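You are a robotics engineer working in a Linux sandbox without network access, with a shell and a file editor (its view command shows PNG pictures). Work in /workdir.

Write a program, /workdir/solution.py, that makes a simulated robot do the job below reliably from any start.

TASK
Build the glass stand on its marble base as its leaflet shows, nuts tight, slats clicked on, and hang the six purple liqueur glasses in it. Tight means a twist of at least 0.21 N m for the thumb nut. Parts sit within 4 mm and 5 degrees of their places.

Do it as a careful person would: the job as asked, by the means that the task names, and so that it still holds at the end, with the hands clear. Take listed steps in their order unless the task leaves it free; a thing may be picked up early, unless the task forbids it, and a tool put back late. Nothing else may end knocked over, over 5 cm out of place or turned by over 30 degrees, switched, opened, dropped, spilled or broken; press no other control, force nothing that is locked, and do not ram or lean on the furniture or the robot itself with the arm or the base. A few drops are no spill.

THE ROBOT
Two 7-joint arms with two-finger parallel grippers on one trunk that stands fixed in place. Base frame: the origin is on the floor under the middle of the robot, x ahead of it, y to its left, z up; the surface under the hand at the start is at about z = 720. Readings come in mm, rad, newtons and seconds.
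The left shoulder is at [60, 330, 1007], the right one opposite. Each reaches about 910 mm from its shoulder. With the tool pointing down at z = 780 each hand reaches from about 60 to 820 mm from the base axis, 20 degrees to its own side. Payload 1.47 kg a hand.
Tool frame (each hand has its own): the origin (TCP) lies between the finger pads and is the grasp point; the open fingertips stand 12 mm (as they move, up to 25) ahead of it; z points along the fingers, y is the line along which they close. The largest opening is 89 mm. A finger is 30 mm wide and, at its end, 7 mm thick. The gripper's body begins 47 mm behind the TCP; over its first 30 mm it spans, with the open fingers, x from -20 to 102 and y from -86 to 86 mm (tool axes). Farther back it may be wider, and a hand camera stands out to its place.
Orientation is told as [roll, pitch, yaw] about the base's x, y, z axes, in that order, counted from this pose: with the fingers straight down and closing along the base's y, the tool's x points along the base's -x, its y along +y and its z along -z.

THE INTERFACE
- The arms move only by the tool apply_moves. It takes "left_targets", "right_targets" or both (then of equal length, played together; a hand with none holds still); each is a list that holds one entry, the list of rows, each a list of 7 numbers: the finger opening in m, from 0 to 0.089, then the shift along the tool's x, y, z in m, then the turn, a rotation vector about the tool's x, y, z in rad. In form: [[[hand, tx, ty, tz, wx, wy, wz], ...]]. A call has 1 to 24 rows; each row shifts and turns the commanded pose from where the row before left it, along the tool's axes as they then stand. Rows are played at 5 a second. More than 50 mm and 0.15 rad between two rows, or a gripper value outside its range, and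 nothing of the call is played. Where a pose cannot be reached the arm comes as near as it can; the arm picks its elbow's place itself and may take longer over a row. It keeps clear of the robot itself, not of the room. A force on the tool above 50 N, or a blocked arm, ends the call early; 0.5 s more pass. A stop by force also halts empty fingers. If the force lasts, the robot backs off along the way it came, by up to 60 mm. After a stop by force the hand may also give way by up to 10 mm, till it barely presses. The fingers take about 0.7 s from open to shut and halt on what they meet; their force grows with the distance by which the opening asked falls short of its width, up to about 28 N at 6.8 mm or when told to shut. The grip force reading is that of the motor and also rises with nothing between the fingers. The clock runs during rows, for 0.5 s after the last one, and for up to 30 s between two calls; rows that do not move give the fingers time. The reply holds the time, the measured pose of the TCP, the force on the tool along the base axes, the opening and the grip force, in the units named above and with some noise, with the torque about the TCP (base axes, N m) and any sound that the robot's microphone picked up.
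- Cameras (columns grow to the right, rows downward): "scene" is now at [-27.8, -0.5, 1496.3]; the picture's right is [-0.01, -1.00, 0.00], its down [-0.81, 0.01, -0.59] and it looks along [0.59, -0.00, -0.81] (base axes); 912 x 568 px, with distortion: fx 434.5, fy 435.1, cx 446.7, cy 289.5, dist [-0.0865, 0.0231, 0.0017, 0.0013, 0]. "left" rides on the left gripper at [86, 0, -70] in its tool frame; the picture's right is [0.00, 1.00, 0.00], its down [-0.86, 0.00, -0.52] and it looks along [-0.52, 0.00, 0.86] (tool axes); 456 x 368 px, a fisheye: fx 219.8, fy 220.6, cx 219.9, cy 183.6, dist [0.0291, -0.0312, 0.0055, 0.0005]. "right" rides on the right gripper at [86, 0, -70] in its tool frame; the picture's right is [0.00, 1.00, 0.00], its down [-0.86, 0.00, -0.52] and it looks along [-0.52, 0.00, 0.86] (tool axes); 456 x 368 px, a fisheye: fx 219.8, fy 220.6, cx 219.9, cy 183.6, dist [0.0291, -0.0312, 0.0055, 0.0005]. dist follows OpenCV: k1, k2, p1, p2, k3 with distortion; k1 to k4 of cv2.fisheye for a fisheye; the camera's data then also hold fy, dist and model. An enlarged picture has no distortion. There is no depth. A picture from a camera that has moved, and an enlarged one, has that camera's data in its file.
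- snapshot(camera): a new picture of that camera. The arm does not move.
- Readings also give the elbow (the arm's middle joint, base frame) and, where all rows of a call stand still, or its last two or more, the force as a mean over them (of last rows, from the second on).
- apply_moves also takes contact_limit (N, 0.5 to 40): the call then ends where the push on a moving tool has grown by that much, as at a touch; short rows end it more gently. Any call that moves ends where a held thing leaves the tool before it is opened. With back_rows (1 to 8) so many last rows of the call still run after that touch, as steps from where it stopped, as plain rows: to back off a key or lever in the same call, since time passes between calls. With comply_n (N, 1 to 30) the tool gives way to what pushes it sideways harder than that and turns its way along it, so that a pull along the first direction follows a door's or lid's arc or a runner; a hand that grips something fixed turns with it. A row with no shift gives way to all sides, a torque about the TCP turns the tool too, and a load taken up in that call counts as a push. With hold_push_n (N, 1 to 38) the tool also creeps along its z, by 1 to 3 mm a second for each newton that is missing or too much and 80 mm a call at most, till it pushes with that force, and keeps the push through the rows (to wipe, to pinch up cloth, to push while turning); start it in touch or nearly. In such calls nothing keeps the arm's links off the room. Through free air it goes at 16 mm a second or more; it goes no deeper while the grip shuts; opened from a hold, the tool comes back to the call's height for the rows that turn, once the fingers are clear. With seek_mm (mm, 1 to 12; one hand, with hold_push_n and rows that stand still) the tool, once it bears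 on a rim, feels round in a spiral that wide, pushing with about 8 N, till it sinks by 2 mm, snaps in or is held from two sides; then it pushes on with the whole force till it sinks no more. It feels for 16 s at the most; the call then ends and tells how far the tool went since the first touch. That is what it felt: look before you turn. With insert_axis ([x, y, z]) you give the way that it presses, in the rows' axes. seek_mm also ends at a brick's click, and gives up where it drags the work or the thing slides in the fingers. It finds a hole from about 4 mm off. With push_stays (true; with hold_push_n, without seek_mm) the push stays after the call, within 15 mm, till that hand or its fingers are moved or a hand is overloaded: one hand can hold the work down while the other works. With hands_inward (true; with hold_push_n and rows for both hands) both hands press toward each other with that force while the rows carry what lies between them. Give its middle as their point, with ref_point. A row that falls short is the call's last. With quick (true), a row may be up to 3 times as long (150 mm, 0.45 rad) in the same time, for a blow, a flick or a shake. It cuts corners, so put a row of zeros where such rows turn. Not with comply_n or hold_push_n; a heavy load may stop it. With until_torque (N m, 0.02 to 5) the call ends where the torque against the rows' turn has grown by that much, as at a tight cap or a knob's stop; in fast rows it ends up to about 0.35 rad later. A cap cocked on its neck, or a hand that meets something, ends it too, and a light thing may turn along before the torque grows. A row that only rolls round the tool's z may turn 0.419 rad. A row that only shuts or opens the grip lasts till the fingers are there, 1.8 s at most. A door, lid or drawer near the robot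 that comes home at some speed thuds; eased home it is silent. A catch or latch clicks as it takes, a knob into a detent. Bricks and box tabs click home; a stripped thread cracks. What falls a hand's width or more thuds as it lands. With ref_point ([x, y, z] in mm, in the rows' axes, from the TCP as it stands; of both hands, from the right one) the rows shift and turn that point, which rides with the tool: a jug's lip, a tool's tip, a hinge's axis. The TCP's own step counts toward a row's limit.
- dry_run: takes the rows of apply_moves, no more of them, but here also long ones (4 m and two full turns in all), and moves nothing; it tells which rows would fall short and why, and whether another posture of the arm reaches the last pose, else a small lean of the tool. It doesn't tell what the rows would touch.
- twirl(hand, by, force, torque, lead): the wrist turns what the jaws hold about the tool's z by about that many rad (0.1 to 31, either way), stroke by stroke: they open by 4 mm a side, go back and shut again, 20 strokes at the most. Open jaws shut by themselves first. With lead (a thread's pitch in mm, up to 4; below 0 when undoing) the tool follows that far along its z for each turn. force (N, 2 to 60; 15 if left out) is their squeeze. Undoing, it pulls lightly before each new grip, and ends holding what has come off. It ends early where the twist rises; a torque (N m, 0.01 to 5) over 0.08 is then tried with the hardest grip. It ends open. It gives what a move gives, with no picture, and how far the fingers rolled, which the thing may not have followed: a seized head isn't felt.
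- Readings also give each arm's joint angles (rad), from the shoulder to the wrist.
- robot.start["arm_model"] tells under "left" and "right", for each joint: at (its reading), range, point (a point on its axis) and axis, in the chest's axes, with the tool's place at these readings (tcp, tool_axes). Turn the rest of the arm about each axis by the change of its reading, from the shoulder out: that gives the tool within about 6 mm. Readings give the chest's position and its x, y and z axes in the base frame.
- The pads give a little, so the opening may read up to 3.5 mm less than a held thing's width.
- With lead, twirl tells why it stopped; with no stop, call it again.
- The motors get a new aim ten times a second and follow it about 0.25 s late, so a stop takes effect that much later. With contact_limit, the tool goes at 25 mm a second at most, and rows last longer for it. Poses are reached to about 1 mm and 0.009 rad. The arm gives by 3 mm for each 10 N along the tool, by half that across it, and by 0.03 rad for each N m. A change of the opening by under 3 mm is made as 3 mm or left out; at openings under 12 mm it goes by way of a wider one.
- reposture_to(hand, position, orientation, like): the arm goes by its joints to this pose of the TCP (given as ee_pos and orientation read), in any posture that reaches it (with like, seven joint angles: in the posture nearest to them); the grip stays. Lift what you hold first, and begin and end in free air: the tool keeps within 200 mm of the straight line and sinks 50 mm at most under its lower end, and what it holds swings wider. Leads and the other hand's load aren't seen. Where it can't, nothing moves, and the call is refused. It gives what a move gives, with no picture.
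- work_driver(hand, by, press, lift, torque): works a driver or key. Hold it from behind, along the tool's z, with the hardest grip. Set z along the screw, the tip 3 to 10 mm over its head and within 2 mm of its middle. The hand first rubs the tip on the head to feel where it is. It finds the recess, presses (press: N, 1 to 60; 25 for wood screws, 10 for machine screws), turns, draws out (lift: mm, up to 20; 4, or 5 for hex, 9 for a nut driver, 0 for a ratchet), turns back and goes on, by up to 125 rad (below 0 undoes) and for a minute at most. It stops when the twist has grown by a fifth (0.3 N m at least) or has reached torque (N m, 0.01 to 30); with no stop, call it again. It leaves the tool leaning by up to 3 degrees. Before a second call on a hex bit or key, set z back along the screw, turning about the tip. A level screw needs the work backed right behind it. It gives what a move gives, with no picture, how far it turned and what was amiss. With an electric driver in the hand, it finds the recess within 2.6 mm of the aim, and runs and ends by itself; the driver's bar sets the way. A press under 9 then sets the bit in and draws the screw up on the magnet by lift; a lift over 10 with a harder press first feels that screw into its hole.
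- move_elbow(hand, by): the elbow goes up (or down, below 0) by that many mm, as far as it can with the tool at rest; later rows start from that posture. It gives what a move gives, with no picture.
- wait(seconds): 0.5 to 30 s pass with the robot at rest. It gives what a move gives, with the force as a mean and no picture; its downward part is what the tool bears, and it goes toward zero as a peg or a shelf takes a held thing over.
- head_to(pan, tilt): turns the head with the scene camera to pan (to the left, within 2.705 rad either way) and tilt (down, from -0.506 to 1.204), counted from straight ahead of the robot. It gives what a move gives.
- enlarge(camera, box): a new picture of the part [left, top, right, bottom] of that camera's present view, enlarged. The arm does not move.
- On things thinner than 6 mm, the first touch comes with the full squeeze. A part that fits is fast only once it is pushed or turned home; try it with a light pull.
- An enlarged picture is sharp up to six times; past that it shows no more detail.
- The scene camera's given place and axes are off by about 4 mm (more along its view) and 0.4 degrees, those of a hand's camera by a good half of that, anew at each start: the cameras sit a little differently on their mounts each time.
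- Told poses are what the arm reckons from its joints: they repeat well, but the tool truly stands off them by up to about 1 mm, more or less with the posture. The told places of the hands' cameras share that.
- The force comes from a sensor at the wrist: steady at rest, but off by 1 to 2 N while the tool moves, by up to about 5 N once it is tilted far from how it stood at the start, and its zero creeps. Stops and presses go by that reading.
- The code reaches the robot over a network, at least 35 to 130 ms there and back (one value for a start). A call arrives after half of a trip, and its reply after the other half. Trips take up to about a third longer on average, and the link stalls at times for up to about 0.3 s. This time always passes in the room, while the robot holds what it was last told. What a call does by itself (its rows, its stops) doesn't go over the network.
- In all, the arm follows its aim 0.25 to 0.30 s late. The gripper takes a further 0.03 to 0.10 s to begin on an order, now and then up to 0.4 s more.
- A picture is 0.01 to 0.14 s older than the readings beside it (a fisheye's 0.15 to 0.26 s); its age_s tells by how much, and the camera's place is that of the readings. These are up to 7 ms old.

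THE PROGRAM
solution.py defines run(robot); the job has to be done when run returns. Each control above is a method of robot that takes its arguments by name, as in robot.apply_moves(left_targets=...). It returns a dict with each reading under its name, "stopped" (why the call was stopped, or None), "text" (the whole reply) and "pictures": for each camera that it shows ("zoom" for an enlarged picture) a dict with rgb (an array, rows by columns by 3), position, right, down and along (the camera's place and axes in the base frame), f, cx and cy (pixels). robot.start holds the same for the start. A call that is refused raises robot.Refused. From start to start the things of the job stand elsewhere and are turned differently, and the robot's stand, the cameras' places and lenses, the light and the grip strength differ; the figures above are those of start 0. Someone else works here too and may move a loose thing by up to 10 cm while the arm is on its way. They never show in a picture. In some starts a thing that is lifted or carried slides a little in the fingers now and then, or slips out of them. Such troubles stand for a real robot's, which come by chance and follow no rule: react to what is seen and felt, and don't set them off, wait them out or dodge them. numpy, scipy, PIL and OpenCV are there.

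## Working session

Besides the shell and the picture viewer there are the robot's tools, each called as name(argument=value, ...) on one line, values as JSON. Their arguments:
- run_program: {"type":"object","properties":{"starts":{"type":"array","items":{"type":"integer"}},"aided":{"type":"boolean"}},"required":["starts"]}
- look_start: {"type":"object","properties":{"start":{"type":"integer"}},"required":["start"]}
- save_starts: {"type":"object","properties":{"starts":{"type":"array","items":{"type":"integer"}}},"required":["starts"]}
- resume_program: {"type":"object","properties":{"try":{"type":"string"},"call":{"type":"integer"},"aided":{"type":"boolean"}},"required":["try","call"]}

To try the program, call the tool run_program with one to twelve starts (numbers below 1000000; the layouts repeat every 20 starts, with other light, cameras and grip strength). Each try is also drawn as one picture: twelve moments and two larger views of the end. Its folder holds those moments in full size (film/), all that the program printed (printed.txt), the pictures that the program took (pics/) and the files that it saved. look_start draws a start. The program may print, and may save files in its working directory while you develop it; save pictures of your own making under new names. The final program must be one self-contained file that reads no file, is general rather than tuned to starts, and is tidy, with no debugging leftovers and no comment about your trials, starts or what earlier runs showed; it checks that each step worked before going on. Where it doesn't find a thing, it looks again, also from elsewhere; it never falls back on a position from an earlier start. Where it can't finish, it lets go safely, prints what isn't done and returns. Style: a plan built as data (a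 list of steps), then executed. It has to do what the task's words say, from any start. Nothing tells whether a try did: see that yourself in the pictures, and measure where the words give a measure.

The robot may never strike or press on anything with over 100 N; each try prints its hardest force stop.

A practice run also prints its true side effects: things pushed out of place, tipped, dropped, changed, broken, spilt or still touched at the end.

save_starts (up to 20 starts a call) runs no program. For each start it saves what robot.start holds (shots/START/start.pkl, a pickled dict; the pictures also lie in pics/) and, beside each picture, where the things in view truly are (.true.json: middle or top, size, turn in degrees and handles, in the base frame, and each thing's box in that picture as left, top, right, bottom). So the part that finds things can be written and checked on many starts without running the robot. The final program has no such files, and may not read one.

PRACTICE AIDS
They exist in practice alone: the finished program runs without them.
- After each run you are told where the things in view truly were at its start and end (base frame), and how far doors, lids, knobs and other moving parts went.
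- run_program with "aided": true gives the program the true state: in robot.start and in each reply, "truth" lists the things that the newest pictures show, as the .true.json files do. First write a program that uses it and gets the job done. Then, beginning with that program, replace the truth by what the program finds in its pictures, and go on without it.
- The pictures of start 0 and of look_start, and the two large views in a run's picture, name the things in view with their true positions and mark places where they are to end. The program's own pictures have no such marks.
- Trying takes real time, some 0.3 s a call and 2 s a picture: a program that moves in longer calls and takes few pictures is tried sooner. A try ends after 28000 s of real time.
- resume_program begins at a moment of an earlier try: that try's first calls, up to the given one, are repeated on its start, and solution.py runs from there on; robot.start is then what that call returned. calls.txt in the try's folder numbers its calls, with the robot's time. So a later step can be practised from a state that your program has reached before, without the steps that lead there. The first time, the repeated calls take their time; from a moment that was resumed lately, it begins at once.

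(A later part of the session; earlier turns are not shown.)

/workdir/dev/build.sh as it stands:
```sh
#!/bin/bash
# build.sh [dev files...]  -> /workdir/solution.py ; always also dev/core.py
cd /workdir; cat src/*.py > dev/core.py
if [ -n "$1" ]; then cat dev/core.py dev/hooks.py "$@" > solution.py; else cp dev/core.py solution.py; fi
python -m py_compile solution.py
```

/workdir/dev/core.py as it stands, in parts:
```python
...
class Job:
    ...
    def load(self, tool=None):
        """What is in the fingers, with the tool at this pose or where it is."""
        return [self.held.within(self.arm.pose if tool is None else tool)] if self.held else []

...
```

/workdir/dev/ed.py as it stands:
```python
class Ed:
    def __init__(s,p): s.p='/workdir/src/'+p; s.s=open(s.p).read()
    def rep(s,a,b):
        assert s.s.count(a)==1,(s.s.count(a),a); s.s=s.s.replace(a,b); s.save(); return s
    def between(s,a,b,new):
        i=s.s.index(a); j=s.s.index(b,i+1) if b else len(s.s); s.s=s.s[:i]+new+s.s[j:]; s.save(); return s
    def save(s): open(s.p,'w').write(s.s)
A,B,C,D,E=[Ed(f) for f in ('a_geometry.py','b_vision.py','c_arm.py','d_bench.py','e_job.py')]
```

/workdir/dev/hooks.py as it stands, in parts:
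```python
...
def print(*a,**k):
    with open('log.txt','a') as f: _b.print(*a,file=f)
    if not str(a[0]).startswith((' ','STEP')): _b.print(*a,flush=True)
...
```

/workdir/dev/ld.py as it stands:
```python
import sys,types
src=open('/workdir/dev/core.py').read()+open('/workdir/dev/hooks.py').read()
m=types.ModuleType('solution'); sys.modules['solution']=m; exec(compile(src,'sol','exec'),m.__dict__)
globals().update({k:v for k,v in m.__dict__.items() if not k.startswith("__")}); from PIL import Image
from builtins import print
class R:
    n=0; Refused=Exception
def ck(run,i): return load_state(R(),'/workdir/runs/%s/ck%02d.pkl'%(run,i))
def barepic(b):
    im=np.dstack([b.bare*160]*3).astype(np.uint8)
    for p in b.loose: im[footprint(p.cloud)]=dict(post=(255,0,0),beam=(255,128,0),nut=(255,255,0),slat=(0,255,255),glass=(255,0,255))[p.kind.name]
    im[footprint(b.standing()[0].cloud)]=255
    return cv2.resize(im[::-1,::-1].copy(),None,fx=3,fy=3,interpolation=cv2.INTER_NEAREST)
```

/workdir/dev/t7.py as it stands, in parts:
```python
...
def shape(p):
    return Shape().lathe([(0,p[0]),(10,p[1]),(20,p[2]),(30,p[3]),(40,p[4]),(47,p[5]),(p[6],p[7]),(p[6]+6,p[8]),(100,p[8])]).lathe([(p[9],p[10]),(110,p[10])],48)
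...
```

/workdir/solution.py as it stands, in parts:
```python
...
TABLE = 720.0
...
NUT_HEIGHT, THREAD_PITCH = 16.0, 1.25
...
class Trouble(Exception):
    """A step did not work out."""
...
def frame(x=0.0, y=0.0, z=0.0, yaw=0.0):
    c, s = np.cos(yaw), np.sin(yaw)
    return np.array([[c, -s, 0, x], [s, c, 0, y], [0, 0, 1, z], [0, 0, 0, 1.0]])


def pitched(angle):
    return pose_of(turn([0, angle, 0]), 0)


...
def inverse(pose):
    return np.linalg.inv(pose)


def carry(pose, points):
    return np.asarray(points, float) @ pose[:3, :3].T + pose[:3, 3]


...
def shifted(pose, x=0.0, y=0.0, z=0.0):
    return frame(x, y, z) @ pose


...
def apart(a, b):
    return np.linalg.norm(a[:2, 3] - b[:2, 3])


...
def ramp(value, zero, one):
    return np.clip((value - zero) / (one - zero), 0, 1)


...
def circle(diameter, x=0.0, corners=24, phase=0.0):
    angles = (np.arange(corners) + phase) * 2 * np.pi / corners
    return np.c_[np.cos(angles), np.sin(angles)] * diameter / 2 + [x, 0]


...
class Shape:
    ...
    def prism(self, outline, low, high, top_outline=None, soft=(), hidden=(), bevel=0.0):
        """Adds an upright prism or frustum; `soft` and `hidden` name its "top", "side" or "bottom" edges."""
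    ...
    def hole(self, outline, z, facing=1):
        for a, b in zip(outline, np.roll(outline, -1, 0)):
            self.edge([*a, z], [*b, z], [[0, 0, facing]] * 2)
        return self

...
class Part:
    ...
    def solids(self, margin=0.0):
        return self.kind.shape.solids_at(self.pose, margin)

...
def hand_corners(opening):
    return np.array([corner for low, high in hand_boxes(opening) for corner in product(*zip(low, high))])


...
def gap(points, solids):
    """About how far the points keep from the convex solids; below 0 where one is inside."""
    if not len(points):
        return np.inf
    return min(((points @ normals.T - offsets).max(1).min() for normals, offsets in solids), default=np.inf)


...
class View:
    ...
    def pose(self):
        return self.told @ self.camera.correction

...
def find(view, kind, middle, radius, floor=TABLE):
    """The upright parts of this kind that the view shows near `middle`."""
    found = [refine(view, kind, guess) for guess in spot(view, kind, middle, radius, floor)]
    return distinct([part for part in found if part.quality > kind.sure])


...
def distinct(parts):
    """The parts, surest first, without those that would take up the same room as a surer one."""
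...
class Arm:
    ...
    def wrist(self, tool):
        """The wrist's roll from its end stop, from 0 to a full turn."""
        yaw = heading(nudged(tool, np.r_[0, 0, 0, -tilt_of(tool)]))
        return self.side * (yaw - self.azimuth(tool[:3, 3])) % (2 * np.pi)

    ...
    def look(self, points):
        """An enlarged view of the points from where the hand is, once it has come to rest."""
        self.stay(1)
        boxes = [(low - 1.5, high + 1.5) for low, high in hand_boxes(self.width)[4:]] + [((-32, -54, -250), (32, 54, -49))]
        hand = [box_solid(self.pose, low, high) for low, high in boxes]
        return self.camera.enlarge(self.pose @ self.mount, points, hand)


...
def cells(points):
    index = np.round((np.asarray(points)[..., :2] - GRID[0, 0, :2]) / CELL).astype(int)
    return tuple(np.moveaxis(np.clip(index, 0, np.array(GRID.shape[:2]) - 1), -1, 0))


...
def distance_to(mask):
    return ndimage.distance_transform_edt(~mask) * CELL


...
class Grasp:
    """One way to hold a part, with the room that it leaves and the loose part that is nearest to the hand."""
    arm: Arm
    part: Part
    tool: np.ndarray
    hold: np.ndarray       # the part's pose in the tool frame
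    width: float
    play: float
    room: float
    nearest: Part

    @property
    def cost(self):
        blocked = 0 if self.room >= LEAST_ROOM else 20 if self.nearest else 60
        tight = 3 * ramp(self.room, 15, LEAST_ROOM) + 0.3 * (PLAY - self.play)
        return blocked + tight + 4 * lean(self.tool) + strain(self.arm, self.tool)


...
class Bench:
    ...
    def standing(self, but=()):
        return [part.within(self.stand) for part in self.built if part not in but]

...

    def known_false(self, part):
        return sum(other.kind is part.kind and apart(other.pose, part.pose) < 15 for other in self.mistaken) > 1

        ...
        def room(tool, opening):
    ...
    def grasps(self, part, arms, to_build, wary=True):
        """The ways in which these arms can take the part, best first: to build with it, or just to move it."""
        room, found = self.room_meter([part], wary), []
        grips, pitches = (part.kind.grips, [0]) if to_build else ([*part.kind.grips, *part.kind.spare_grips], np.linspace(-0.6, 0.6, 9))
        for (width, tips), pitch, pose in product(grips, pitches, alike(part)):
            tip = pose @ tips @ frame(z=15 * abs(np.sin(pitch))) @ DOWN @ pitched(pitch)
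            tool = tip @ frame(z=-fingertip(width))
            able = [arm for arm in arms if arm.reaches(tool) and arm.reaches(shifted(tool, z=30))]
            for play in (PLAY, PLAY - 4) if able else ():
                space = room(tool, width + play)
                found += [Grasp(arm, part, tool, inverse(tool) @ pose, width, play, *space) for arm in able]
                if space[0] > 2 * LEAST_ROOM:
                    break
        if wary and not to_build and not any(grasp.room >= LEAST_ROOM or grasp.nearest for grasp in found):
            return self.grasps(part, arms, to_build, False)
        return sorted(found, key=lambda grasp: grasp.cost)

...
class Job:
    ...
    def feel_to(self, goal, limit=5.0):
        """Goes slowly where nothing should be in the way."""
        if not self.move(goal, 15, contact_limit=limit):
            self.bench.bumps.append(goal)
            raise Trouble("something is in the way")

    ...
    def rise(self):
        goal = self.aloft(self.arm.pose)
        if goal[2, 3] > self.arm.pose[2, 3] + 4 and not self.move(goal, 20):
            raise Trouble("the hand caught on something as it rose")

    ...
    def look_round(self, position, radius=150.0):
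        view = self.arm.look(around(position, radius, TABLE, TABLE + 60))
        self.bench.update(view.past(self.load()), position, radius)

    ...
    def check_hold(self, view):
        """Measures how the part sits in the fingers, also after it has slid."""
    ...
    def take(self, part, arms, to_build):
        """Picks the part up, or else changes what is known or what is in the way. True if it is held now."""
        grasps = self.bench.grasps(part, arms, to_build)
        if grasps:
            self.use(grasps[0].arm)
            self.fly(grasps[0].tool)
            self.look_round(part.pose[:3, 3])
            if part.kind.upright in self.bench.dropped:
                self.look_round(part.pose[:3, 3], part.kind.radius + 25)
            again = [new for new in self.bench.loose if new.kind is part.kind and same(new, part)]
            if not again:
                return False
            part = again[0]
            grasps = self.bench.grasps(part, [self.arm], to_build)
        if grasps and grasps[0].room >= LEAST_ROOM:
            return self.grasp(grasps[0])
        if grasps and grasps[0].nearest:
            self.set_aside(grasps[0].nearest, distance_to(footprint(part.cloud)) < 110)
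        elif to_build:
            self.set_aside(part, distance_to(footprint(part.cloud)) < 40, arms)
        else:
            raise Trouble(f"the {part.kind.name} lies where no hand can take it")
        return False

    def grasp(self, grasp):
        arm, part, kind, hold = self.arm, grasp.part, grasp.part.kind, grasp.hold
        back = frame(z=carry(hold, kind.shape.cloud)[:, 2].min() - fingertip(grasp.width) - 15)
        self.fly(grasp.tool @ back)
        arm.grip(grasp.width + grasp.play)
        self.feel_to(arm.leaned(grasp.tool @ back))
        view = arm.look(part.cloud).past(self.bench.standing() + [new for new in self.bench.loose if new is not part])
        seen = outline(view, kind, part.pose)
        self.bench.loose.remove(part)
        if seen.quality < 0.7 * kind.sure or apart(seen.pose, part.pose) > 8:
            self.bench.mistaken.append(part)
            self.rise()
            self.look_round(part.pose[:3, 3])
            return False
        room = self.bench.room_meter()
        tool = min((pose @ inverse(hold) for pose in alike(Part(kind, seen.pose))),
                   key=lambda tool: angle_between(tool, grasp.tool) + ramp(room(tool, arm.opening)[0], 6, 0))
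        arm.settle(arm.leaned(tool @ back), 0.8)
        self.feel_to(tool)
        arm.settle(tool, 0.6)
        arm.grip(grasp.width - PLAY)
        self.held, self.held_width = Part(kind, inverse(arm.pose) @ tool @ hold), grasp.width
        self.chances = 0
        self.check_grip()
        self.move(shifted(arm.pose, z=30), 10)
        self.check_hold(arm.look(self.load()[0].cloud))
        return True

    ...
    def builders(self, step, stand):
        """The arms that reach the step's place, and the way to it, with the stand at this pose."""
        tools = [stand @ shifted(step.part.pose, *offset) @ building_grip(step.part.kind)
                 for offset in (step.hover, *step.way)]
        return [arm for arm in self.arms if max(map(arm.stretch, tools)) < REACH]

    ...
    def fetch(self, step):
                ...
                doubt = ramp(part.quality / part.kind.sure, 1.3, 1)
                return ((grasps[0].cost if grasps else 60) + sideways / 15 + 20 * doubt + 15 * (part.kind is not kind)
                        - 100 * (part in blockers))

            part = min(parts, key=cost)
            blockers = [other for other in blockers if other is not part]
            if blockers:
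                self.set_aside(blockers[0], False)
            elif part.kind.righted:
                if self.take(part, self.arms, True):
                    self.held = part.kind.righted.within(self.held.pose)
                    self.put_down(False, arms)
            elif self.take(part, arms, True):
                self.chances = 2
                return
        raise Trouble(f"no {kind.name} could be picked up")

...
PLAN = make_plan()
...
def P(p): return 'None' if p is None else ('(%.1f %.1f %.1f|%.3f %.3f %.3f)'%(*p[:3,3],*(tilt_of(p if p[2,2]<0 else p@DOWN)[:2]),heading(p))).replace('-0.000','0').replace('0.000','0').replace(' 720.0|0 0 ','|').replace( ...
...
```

```bash
cd /workdir; python - <<'E'
import json,glob
f=sorted(glob.glob('shots/100/**/*scene*.true.json',recursive=True))[0]
d=json.load(open(f))
for t in (d if isinstance(d,list) else d.get('things',d)):
    print(str(t)[:220])
E
```

```text
  File "<stdin>", line 2, in <module>
IndexError: list index out of range
```

```bash
cd /workdir; diff <(cat data/src028/*.py) <(cat src/*.py) | head -330
```

```text
5a6
> from contextlib import suppress
38a40,43
> def pitched(angle):
>     return pose_of(turn([0, angle, 0]), 0)
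> 
> 
92a98,101
> def angle_between(a, b):
>     return np.linalg.norm(turn_between(a, b))
> 
> 
175c184
<     def hole(self, outline, z):
---
>     def hole(self, outline, z, facing=1):
177c186
<             self.edge([*a, z], [*b, z], [[0, 0, 1], [0, 0, 1]])
---
>             self.edge([*a, z], [*b, z], [[0, 0, facing]] * 2)
220c229,230
<     return shape.hole(circle(8.6), NUT_HEIGHT)
---
>     shape.prism(circle(17.0), 0, 6, soft=("side",), hidden=("top",))
>     return shape.hole(circle(8.6), NUT_HEIGHT).hole(circle(8.6), 0, -1)
251a262,265
> def yawed(period, count):
>     return [(wrap(period * i / count, period), 0) for i in range(count)]
> 
> 
254c268
<     """A kind of part: its shape, how it is spotted and how it is held."""
---
>     """A kind of part in one way of resting: its shape, how it is spotted and how it is held."""
258,262c272,279
<     period: float          # the yaw after which it looks the same
<     yaws: int              # so many yaws are tried within that period
<     probes: list           # (colour, weight, points); a negative weight means "not this colour"
<     sure: float = 0.55     # a find counts from this score on
<     grips: tuple = ()      # (width, pose of the point between the fingertips); the first is the one to build with
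---
>     period: float              # the yaw after which it looks the same
>     yaws: int                  # so many yaws are tried within that period
>     probes: list               # (colour, weight, points); a negative weight means "not this colour"
>     doubts: tuple = ((0, 0),)  # the turns, as (yaw, pitch), that only its edges tell apart
>     sure: float = 0.55         # a find counts from this score on
>     grips: tuple = ()          # (width, pose of the point between the fingertips), to build with it or to right it
>     spare_grips: tuple = ()    # further ones, only to move it
>     righted: object = None     # if it has fallen over, what a quarter turn makes of it, as a part in its frame
271a289,326
>     @cached_property
>     def upright(self):
>         return self.righted.kind.upright if self.righted else self
> 
>     def toppled(self, name, *looks, **holds):
>         """This kind, tipped over so that its top points along x."""
>         points = carry(pitched(np.pi / 2), self.shape.points)
>         low, high = points.min(0), points.max(0)
>         rest = frame(-(low[0] + high[0]) / 2, 0, -low[2]) @ pitched(np.pi / 2)
>         return Kind(name, self.count, Shape().add(self.shape, rest), *looks, **holds, righted=Part(self, rest))
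> 
> 
> @dataclass(eq=False)
> class Part:
>     kind: Kind
>     pose: np.ndarray
>     quality: float = 1.0
> 
>     @property
>     def cloud(self):
>         return carry(self.pose, self.kind.shape.cloud)
> 
>     def solids(self, margin=0.0):
>         return self.kind.shape.solids_at(self.pose, margin)
> 
>     def within(self, pose):
>         """The part, given in a frame that has this pose."""
>         return Part(self.kind, pose @ self.pose, self.quality)
> 
> 
> def slanted(width, xs, z, slants):
>     """Grips that lean toward a fallen part's top; with a slant below 0, the camera is on the low side."""
>     return [(width, frame(x, 0, z) @ pitched(abs(slant)) @ frame(yaw=np.pi * (slant < 0))) for x in xs for slant in slants]
> 
> 
> def level(width, xs, z):
>     return [(width, frame(x, 0, z, yaw)) for x in xs for yaw in (0, np.pi)]
> 
280c335
<     ("walnut", -0.3, at_heights(circle(44, corners=8), 112))], grips=((24, frame(z=85)),))
---
>     ("walnut", -0.3, at_heights(circle(44, corners=8), 112))], yawed(np.pi / 2, 6), grips=[(24, frame(z=85))])
286c341
<     grips=((24, frame(z=4)), (24, frame(z=12.8)), (7.4, frame(TENON_X[1], 0, 23.5))))
---
>     grips=[(24, frame(z=4))], spare_grips=[(24, frame(z=12.8)), (7.4, frame(TENON_X[1], 0, 23.5))])
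289c344
<     ("brass", -0.7, at_heights(circle(42, corners=10), 12))], sure=0.5, grips=((28, frame(z=6)),))
---
>     ("brass", -0.7, at_heights(circle(42, corners=10), 12))], yawed(np.pi / 6, 3), 0.5, [(28, frame(z=6))])
295c350
<     grips=((24, frame(z=8)), (38, frame(z=3, yaw=np.pi / 2))))
---
>     grips=[(24, frame(z=9.5))], spare_grips=[(38, frame(z=3, yaw=np.pi / 2))])
299c354
<     ("purple", -0.5, at_heights(circle(44, corners=12), 109))], sure=0.4, grips=((36, frame(z=99)),))
---
>     ("purple", -0.5, at_heights(circle(44, corners=12), 109))], sure=0.4, grips=[(36, frame(z=99))])
303,319c358,379
< 
< @dataclass(eq=False)
< class Part:
<     kind: Kind
<     pose: np.ndarray
<     quality: float = 1.0
< 
<     @property
<     def cloud(self):
<         return carry(self.pose, self.kind.shape.cloud)
< 
<     def solids(self, margin=0.0):
<         return self.kind.shape.solids_at(self.pose, margin)
< 
<     def within(self, pose):
<         """The part, given in a frame that has this pose."""
<         return Part(self.kind, pose @ self.pose, self.quality)
---
> LYING_POST = POST.toppled("lying post", 2 * np.pi, 72, [
>     ("walnut", 1, at_heights(lattice(range(-65, 40, 20), (-6, 6)), 24)),
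>     ("brass", 0.6, at_heights(lattice((50, 56, 62, 68), (0,)), 15)),
>     ("walnut", -0.5, at_heights(lattice((-55, -15, 25), (-25, 25)) + [(-86, 0), (58, -12), (58, 12)], 12))],
>     [(0, pitch) for pitch in (0, -0.14, -0.28, -0.42, 0.14)], 0.6,
>     grips=slanted(24, (12, -8), 14, (0.8, 0.5, -0.5)), spare_grips=level(24, (-10, -45, 25), 10))
> LYING_GLASS = GLASS.toppled("lying glass", 2 * np.pi, 48, [
>     ("purple", 1, at_heights(lattice((-48, -36, -24), (-9, 0, 9)), 22)),
>     ("purple", 0.5, at_heights(lattice((0, 15, 30, 45, 54), (0,)), 20)),
>     ("purple", -0.5, at_heights(lattice((15, 35), (-14, 14)) + [(-68, 0), (-35, -28), (-35, 28)], 18))],
>     [(0, pitch) for pitch in (0, -0.11, -0.22)], 0.6,
>     grips=slanted(35, (-37,), 14.5, (0.9, -0.6)), spare_grips=level(35, (-35,), 8))
> LYING_NUT = NUT.toppled("lying nut", 2 * np.pi, 1, [
>     ("brass", 1, at_heights(lattice((-2, 2), (-5, 0, 5)), 16)),
>     ("brass", -0.7, at_heights(circle(46, corners=10), 12))],
>     [(yaw, pitch) for yaw, _ in yawed(2 * np.pi, 12) for pitch in (0, -0.77)],
>     grips=slanted(28, (3,), 14, (0.9, -0.65)), spare_grips=level(28, (3,), 6))
> UPTURNED_NUT = LYING_NUT.toppled("upturned nut", NUT.period, 1, [
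>     ("brass", 1, at_heights(circle(21, corners=10), 10)),
>     ("brass", -0.7, at_heights(circle(42, corners=10), 6))],
>     NUT.doubts, grips=slanted(28, (-4.5,), 9, (-0.52,)), spare_grips=level(28, (0,), 2.5))
> FALLEN = (LYING_POST, LYING_GLASS, LYING_NUT, UPTURNED_NUT)
346a407,410
> def hand_corners(opening):
>     return np.array([corner for low, high in hand_boxes(opening) for corner in product(*zip(low, high))])
> 
> 
638c702
<     search = climb if kind is BEAM else best_fit
---
>     search = climb if kind in (BEAM, LYING_POST, LYING_GLASS) else best_fit
640c704
<     result = best_fit(kind.shape, variants(kind, result.pose, 0.2), [view], upright(kind, 2), 2)
---
>     result = best_fit(kind.shape, variants(kind, result.pose, 0.25), [view], upright(kind, 2), 2)
667,669c731,733
<     """The pose at several yaws over a share of the period, for parts whose colours do not tell their yaw."""
<     count = 1 if kind not in (POST, NUT) else 6 if kind is POST and share == 1 else 3
<     return [pose @ frame(yaw=share * wrap(kind.period * i / count, kind.period)) for i in range(count)]
---
>     """The pose at the turns that the part's colours do not tell apart, or at a share of these turns."""
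>     poses = [pose @ frame(yaw=share * yaw) @ pitched(share * pitch) for yaw, pitch in kind.doubts]
>     return [shifted(pose, z=TABLE - Part(kind, pose).cloud[:, 2].min()) for pose in poses] if kind.righted else poses
727c791,792
<         return self.stretch(tool) < REACH and 0.3 < self.wrist(tool) < 5.9
---
>         clear_of_trunk = carry(tool, (0, 0, -247))[0] > 170
>         return clear_of_trunk and self.stretch(tool) < REACH and 0.3 < self.wrist(tool) < 5.9
742c807
<         if np.linalg.norm(turn_between(start, goal)) < 0.3 and abs(wrists[1] - wrists[0]) > np.pi:
---
>         if angle_between(start, goal) < 0.3 and abs(wrists[1] - wrists[0]) > np.pi:
752c817
<             if count > 90 or max(np.linalg.norm(turn_between(*pair)) for pair in zip(poses, poses[1:])) < 0.145:
---
>             if count > 90 or max(map(angle_between, poses, poses[1:])) < 0.145:
779c844
<             if distance(self.pose, goal) < tolerance and np.linalg.norm(turn_between(self.pose, goal)) < tolerance / 100:
---
>             if distance(self.pose, goal) < tolerance and angle_between(self.pose, goal) < tolerance / 100:
782c847
<         if distance(self.pose, goal) > 2.5:
---
>         if distance(self.pose, goal) > 2.5 or angle_between(self.pose, goal) > 0.05:
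859a925
>     hold: np.ndarray       # the part's pose in the tool frame
887a954,959
> def same(part, other):
>     """Whether two finds can only be one part."""
>     return (part.kind.upright is other.kind.upright
>             and (apart(part.pose, other.pose) < 22 or gap(part.cloud, other.solids()) < -3))
> 
> 
894a967
>         self.dropped = set()   # the kinds of which a part may have fallen over
915,919c988,992
<         seen = [part for kind in wanted for part in find(view, kind, middle, radius)]
<         seen = [part for part in distinct(seen) if gap(part.cloud, stand[0].solids()) > -2 and not self.known_false(part)]
<         kept = [part for part in self.loose if part.kind in wanted
<                 and not any(new.kind is part.kind and apart(new.pose, part.pose) < 22 for new in seen)
<                 and not gone(view, part)]
---
>         wanted += [kind for kind in FALLEN if kind.upright in self.dropped.intersection(wanted)]
>         seen = [part for part in distinct(part for kind in wanted for part in find(view, kind, middle, radius))
>                 if gap(part.cloud, stand[0].solids()) > (-8 if part.kind.righted else -2) and not self.known_false(part)]
>         kept = [part for part in self.loose
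>                 if part.kind in wanted and not any(same(part, new) for new in seen) and not gone(view, part)]
928,929c1001,1005
<     def room_meter(self, but=()):
<         """A function that tells how far the hand keeps from all else, and which loose part is nearest."""
---
>     def room_meter(self, but=(), wary=True):
>         """A function that tells how far the hand keeps from all else, and which loose part is nearest.
> 
>         The leaflets are known only by where the bare top ends; if wary, they are taken to be wider than that.
>         """
932c1008
<         backs = ndimage.minimum_filter(backs, 13)
---
>         backs = ndimage.minimum_filter(backs, 13) if wary else backs + 10
935c1011
<             if any(distance(tool, bump) < 15 and np.linalg.norm(turn_between(tool, bump)) < 0.3 for bump in self.bumps):
---
>             if any(distance(tool, bump) < 15 and angle_between(tool, bump) < 0.3 for bump in self.bumps):
937,938c1013,1014
<             boxes = hand_boxes(opening)
<             corners = carry(tool, [(x, y, high[2]) for low, high in boxes for x, y in product(*zip(low[:2], high[:2]))])
---
>             boxes, corners = hand_boxes(opening), carry(tool, hand_corners(opening))
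>             may_skim = hand_corners(opening)[:, 2] > 0
941c1017
<                     (heights.min() * 8, None)]
---
>                     ((heights * np.where(may_skim, 8, 1)).min(), None)]
953c1029
<     def grasps(self, part, arms, to_build):
---
>     def grasps(self, part, arms, to_build, wary=True):
955,956c1031,1032
<         room, found = self.room_meter([part]), []
<         grips, pitches = (part.kind.grips[:1], [0]) if to_build else (part.kind.grips, np.linspace(-0.6, 0.6, 9))
---
>         room, found = self.room_meter([part], wary), []
>         grips, pitches = (part.kind.grips, [0]) if to_build else ([*part.kind.grips, *part.kind.spare_grips], np.linspace(-0.6, 0.6, 9))
958c1034
<             tip = pose @ tips @ frame(z=15 * abs(np.sin(pitch))) @ DOWN @ pose_of(turn([0, pitch, 0]), 0)
---
>             tip = pose @ tips @ frame(z=15 * abs(np.sin(pitch))) @ DOWN @ pitched(pitch)
963c1039
<                 found += [Grasp(arm, part, tool, width, play, *space) for arm in able]
---
>                 found += [Grasp(arm, part, tool, inverse(tool) @ pose, width, play, *space) for arm in able]
965a1042,1043
>         if wary and not to_build and not any(grasp.room >= LEAST_ROOM or grasp.nearest for grasp in found):
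>             return self.grasps(part, arms, to_build, False)
1015c1093,1094
<         self.held, self.held_width, self.misses = None, 0.0, 0
---
>         self.held, self.held_width = None, 0.0
>         self.chances = 0       # how often the held part may yet be tried in its place
1035a1115
>             self.bench.dropped.add(kind.upright)
1054,1055c1134,1135
<             tips = carry(tool, at_heights(rectangle(30, 60), 25))
<             lowest = min(points[:, 2].min() for points in [tips] + [part.cloud for part in self.load(tool)])
---
>             clouds = [carry(tool, hand_corners(36))] + [part.cloud for part in self.load(tool)]
>             lowest = min(points[:, 2].min() for points in clouds)
1125a1206
>         self.bench.dropped.add(kind)
1132c1213
<             if any(part.kind is kind for part in self.bench.loose):
---
>             if any(part.kind.upright is kind for part in self.bench.loose):
1173c1254,1256
<             again = [new for new in self.bench.loose if new.kind is part.kind and apart(new.pose, part.pose) < 22]
---
>             if part.kind.upright in self.bench.dropped:
>                 self.look_round(part.pose[:3, 3], part.kind.radius + 25)
>             again = [new for new in self.bench.loose if new.kind is part.kind and same(new, part)]
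1189,1190c1272
<         arm, part, kind = self.arm, grasp.part, grasp.part.kind
<         hold = inverse(grasp.tool) @ part.pose
---
>         arm, part, kind, hold = self.arm, grasp.part, grasp.part.kind, grasp.hold
1203c1285,1287
<         tool = seen.pose @ inverse(hold)
---
>         room = self.bench.room_meter()
>         tool = min((pose @ inverse(hold) for pose in alike(Part(kind, seen.pose))),
>                    key=lambda tool: angle_between(tool, grasp.tool) + ramp(room(tool, arm.opening)[0], 6, 0))
1208,1209c1292,1293
<         self.held, self.held_width = Part(kind, inverse(arm.pose) @ seen.pose, 1.0), grasp.width
<         self.misses = 0
---
>         self.held, self.held_width = Part(kind, inverse(arm.pose) @ tool @ hold), grasp.width
>         self.chances = 0
1234c1318,1319
<         self.check_hold(arm.look(self.load()[0].cloud))
---
>         with suppress(Trouble):
>             self.check_hold(arm.look(self.load()[0].cloud))
1236,1237c1321,1322
<         self.feel_to(shifted(tool, z=10))
<         if self.move(shifted(tool, z=-8), 2, contact_limit=2.5):
---
>         self.feel_to(shifted(tool, z=25))
>         if self.move(shifted(tool, z=-12), 2, contact_limit=2.5):
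1241c1326
<         self.move(arm.leaned(arm.pose @ frame(z=-30)), 10)
---
>         self.move(arm.leaned(arm.pose @ frame(z=-45)), 10)
1251,1252c1336,1338
<                 if room(tool, self.held_width + PLAY)[0] > 12:
<                     return Part(kind, tool @ self.held.pose), tool
---
>                 if room(shifted(tool, z=6), self.held_width + PLAY)[0] > 12:
>                     if not kind.righted or any(grasp.room > 8 for grasp in self.bench.grasps(part, arms, True)):
>                         return Part(kind, tool @ self.held.pose), tool
1328c1414
<         """Picks up a part for the step, first clearing the way in and whatever hems that part in."""
---
>         """Picks up a part for the step, first righting it, and clearing its way and whatever hems it in."""
```

```bash
cd /workdir/dev; cat > /tmp/e.py <<'E'
from ed import *
A.rep('''    shape.prism(circle(17.0), 0, 6, soft=("side",), hidden=("top",))
    return shape.hole(circle(8.6), NUT_HEIGHT).hole(circle(8.6), 0, -1)''','''    shape.prism(circle(17.0), 1.2, 6, soft=("side",), hidden=("top",))
    return shape.hole(circle(8.6), NUT_HEIGHT).hole(circle(8.6), 1.2, -1)''')
A.rep('[(0, pitch) for pitch in (0, -0.11, -0.22)], 0.6,','[(0, pitch) for pitch in (0, -0.11, -0.22, 0.15)], 0.6,')
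A.rep('''for pitch in (0, -0.77)],
''','''for pitch in (0, -0.7)], 0.6,
''')
A.rep('''    return [(width, frame(x, 0, z) @ pitched(abs(slant)) @ frame(yaw=np.pi * (slant < 0))) for x in xs for slant in slants]
''','''    return [(width, frame(x, 0, z) @ pitched(abs(slant)) @ frame(yaw=np.pi * (slant < 0)))
            for x, slant in product(xs, slants)]
''')
D.between('''        seen = [part for part in distinct(part for kind''','''        kept = [''','''        found = distinct(part for kind in wanted for part in find(view, kind, middle, radius))
        seen = [part for part in found if self.credible(part)]
''')
D.between('''    def known_false(self, part):''','''    def room_meter''','''    def credible(self, part):
        """Whether a find can be a loose part; a fallen one has to lie by bare table and clear of other things."""
        slab = self.standing()[0]
        if sum(other.kind is part.kind and apart(other.pose, part.pose) < 15 for other in self.mistaken) > 1:
            return False
        if not part.kind.righted:
            return gap(part.cloud, slab.solids()) > -2
        others = [slab] + [other for other in self.loose if other.kind.upright is not part.kind.upright]
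        return (distance_to(self.bare)[cells(part.pose[:3, 3])] < part.kind.radius + 15
                and all(gap(part.cloud, other.solids()) > -7 for other in others))

''')
D.rep('''    room: float
    nearest: Part
''','''    doubt: float
    room: float
    nearest: Part
''')
D.rep('''        return blocked + tight + 4 * lean''','''        return blocked + tight + self.doubt + 4 * lean''')
D.rep('''    def grasps(self, part''','''    def doubt(self, tool, opening):
        """How ill it is that the hand comes low over table that has not been seen bare."""
        corners = carry(tool, hand_corners(opening))
        return (4 * ramp(corners[:, 2] - TABLE, 130, 15) * ~self.bare[cells(corners)]).max()

    def grasps(self, part''')
D.rep('''        grips, pitches = (part.kind.grips, [0]) if to_build else ([*part.kind.grips, *part.kind.spare_grips], np.linspace(-0.6, 0.6, 9))
''','''        grips = part.kind.grips if to_build else [*part.kind.grips, *part.kind.spare_grips]
        pitches = [0] if to_build else np.linspace(-0.6, 0.6, 9)
''')
D.rep('''                space = room(tool, width + play)
                found += [Grasp(arm, part, tool, inverse(tool) @ pose, width, play, *space) for arm in able]
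''','''                doubt, space = self.doubt(tool, width + play), room(tool, width + play)
                found += [Grasp(arm, part, tool, inverse(tool) @ pose, width, play, doubt, *space) for arm in able]
''')
E.rep('''        else:
            raise Trouble(f"the {part.kind.name} lies where no hand can take it")''','''        else:
            if part.kind.righted:
                self.bench.reject(part)
            raise Trouble(f"the {part.kind.name} lies where no hand can take it")''')
E.rep('''        self.bench.loose.remove(part)
        if seen.quality < 0.7 * kind.sure or apart(seen.pose, part.pose) > 8:
            self.bench.mistaken.append(part)
            self.rise()
            self.look_round(part.pose[:3, 3])
            return False
''','''        if seen.quality < 0.7 * kind.sure or apart(seen.pose, part.pose) > 8:
            self.bench.reject(part)
            self.rise()
            self.look_round(part.pose[:3, 3])
            return False
        self.bench.loose.remove(part)
''')
D.rep('''    def credible(self, part):''','''    def reject(self, part):
        self.loose.remove(part)
        self.mistaken.append(part)

    def credible(self, part):''')
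E.rep('''        with suppress(Trouble):
            self.check_hold(arm.look(self.load()[0].cloud))
        tool = part.pose @ inverse(self.held.pose)
        self.feel_to(shifted(tool, z=25))
''','''        margin = 30
        with suppress(Trouble):
            self.check_hold(arm.look(self.load()[0].cloud))
            margin = 10
        tool = part.pose @ inverse(self.held.pose)
        self.feel_to(shifted(tool, z=margin))
''')
E
PYTHONPATH=. python /tmp/e.py; ./build.sh dev/none.py; cat > t23.py <<'E'
from ld import *
import glob,os
import solution as S
from solution import Grasp
n=ch=0
for d in sorted(glob.glob('/workdir/runs/02[68]_*')):
    run=os.path.basename(d)
    for i in (3,4,5,6,8,10,11,12,13,14,15,16,17,18,19):
        if not os.path.exists(d+'/ck%02d.pkl'%i): continue
        job=ck(run,i); b=job.bench; b.dropped=set()
        if not hasattr(b,'bumps'): b.bumps=[]
        step=PLAN[i]; arms=job.builders(step,b.stand); kind=step.part.kind
        for p in b.loose:
            if p.kind is not kind: continue
            g=b.grasps(p,arms,True)
            if not g: continue
            g0=min(g,key=lambda x:x.cost-x.doubt); n+=1
            if g0 is not g[0] and g0.cost-g[0].cost>1e-6:
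                ch+=1; print(run,i,kind.name,P(p.pose),'old %s w%.2f room %.1f d%.1f'%(g0.arm.name,g0.arm.wrist(g0.tool),g0.room,g0.doubt),'new %s w%.2f room %.1f d%.1f'%(g[0].arm.name,g[0].arm.wrist(g[0].tool),g[0].room,g[0].doubt))
print(n,ch)
E
time python t23.py | tail -70
```

```text
026_start40 8 nut (530.9 259.6|0.220) old left w0.89 room 0.0 d2.2 new left w1.42 room 0.0 d0.7
026_start43 3 post (355.7 237.3|0.270) old left w0.57 room 38.1 d1.5 new left w2.14 room 25.8 d1.2
026_start43 6 nut (229.0 -2.4|-0.112) old right w0.68 room 33.9 d3.0 new left w0.99 room 24.3 d1.9
026_start43 10 slat (283.3 -264.0|2.872) old right w0.56 room 47.9 d1.1 new right w3.70 room 47.9 d0.0
026_start43 11 slat (283.3 -264.0|2.872) old right w0.56 room 47.9 d1.1 new right w3.70 room 47.9 d0.0
026_start44 10 slat (387.5 -78.3|2.581) old right w1.22 room 38.9 d1.1 new right w4.36 room 38.9 d0.0
026_start45 4 post (602.6 274.3|-0.273) old left w1.40 room 56.3 d1.2 new left w2.97 room 50.6 d0.2
026_start45 6 nut (359.8 163.7|0.156) old left w4.33 room 16.4 d1.9 new left w0.66 room 10.9 d1.2
026_start46 6 nut (293.4 69.5|0.031) old left w2.97 room 8.7 d3.0 new left w4.01 room 9.5 d0.7
026_start47 6 nut (300.8 -128.9|-0.153) old right w0.33 room 11.8 d1.9 new right w0.85 room 9.9 d1.2
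026_start47 14 glass (599.5 57.3|0) old left w1.52 room 16.1 d1.0 new left w2.04 room 16.2 d0.0
026_start47 15 glass (599.5 57.3|0) old left w1.52 room 16.1 d1.0 new left w2.04 room 16.2 d0.0
026_start47 16 glass (589.8 55.7|0) old left w1.52 room 16.2 d0.7 new left w1.79 room 16.2 d0.0
026_start52 4 post (673.0 280.4|0.496) old left w0.58 room 44.5 d1.5 new left w2.15 room 64.2 d0.2
026_start52 6 nut (427.4 242.8|0.134) old left w0.89 room 30.5 d1.2 new left w1.42 room 15.2 d0.0
026_start54 10 slat (357.7 -255.1|2.910) old right w0.48 room 26.9 d1.1 new right w3.62 room 26.9 d0.0
026_start59 10 slat (301.7 -128.1|0.342) old right w0.35 room 35.1 d1.1 new right w3.50 room 35.1 d0.0
028_start57 10 slat (321.2 -174.1|2.354) old right w1.33 room 47.9 d1.1 new right w4.47 room 47.9 d0.0
028_start60 6 nut (420.9 142.0|0.139) old left w0.62 room 3.2 d1.2 new left w3.76 room 3.2 d0.0
028_start63 6 nut (226.2 -2.4|-.077) old right w0.65 room 34.8 d3.9 new left w1.03 room 25.7 d1.9
028_start63 10 slat (283.5 -264.0|2.871) old right w0.56 room 47.9 d1.1 new right w3.70 room 47.9 d0.0
028_start63 10 slat (622.3 -242.7|1.908) old right w1.39 room 18.3 d1.1 new right w4.53 room 18.3 d0.0
028_start63 11 slat (622.3 -242.7|1.908) old right w1.39 room 18.3 d1.1 new right w4.53 room 18.3 d0.0
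028_start63 12 slat (622.3 -242.7|1.908) old right w1.39 room 18.3 d1.1 new right w4.53 room 18.3 d0.0
028_start64 6 nut (459.2 411.3|-0.204) old left w2.74 room 11.7 d2.6 new left w1.69 room 6.6 d0.6
028_start64 10 slat (388.0 -77.7|2.589) old right w1.21 room 38.9 d1.1 new right w4.35 room 38.9 d0.0
028_start65 6 nut (364.2 163.9|0.150) old left w4.31 room 13.5 d1.9 new left w0.65 room 8.2 d1.2
028_start65 6 nut (329.4 -121.4|0.006) old right w1.70 room 23.6 d4.0 new right w0.65 room 10.9 d1.9
028_start65 8 nut (364.2 163.9|0.150) old left w4.31 room 13.5 d1.9 new left w0.65 room 8.2 d1.2
028_start67 6 nut (300.9 -128.5|-0.158) old right w0.33 room 11.5 d1.9 new right w0.85 room 9.6 d1.2
028_start67 6 nut (304.2 68.9|0.015) old left w1.36 room 12.9 d1.9 new left w0.83 room 12.0 d1.2
028_start67 8 nut (304.2 68.9|0.015) old left w1.36 room 12.9 d1.9 new left w0.83 room 12.0 d1.2
028_start67 14 glass (583.8 122.1|0) old left w1.43 room 17.7 d0.7 new left w1.95 room 30.2 d0.0
028_start67 14 glass (594.9 57.9|0) old left w1.52 room 16.2 d1.0 new left w0.73 room 12.0 d0.0
028_start67 15 glass (594.9 57.9|0) old left w1.52 room 16.2 d1.0 new left w0.73 room 11.7 d0.0
028_start67 16 glass (590.0 56.7|0) old left w1.52 room 16.2 d0.7 new left w1.79 room 16.2 d0.0
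028_start68 4 post (449.2 337.0|-0.222) old left w1.33 room 40.8 d1.2 new left w2.90 room 25.8 d0.0
028_start68 6 nut (290.1 237.6|0.143) old left w1.05 room 4.9 d3.0 new left w0.53 room 4.0 d1.9
028_start69 3 post (443.5 286.8|-.087) old left w1.60 room 22.6 d1.5 new left w3.17 room 12.5 d0.0
028_start69 3 post (641.8 219.5|-.014) old left w1.74 room 28.0 d1.2 new left w3.32 room 13.9 d0.0
028_start70 4 post (549.3 263.0|-0.297) old left w1.41 room 44.4 d1.2 new left w2.98 room 25.8 d0.2
845 41
real	0m39.245s
user	0m39.067s
sys	0m0.147s
```

```bash
cd /workdir/dev; cat > /tmp/e.py <<'E'
from ed import *
D.rep('''                doubt, space = self.doubt(tool, width + play), room(tool, width + play)
''','''                space = room(tool, width + play)
                doubt = self.doubt(tool, width + play) if part.kind.righted else 0.0
''')
D.rep('''        """How ill it is that the hand comes low over table that has not been seen bare."""''','''        """A cost for a hand that comes low over table that has not been seen bare."""''')
E
PYTHONPATH=. python /tmp/e.py; ./build.sh dev/none.py; cat none.py; awk 'length>120{print FILENAME": "FNR": "length}' ../src/*.py
```

```text
../src/c_arm.py: 145: 123
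../src/e_job.py: 169: 122
```

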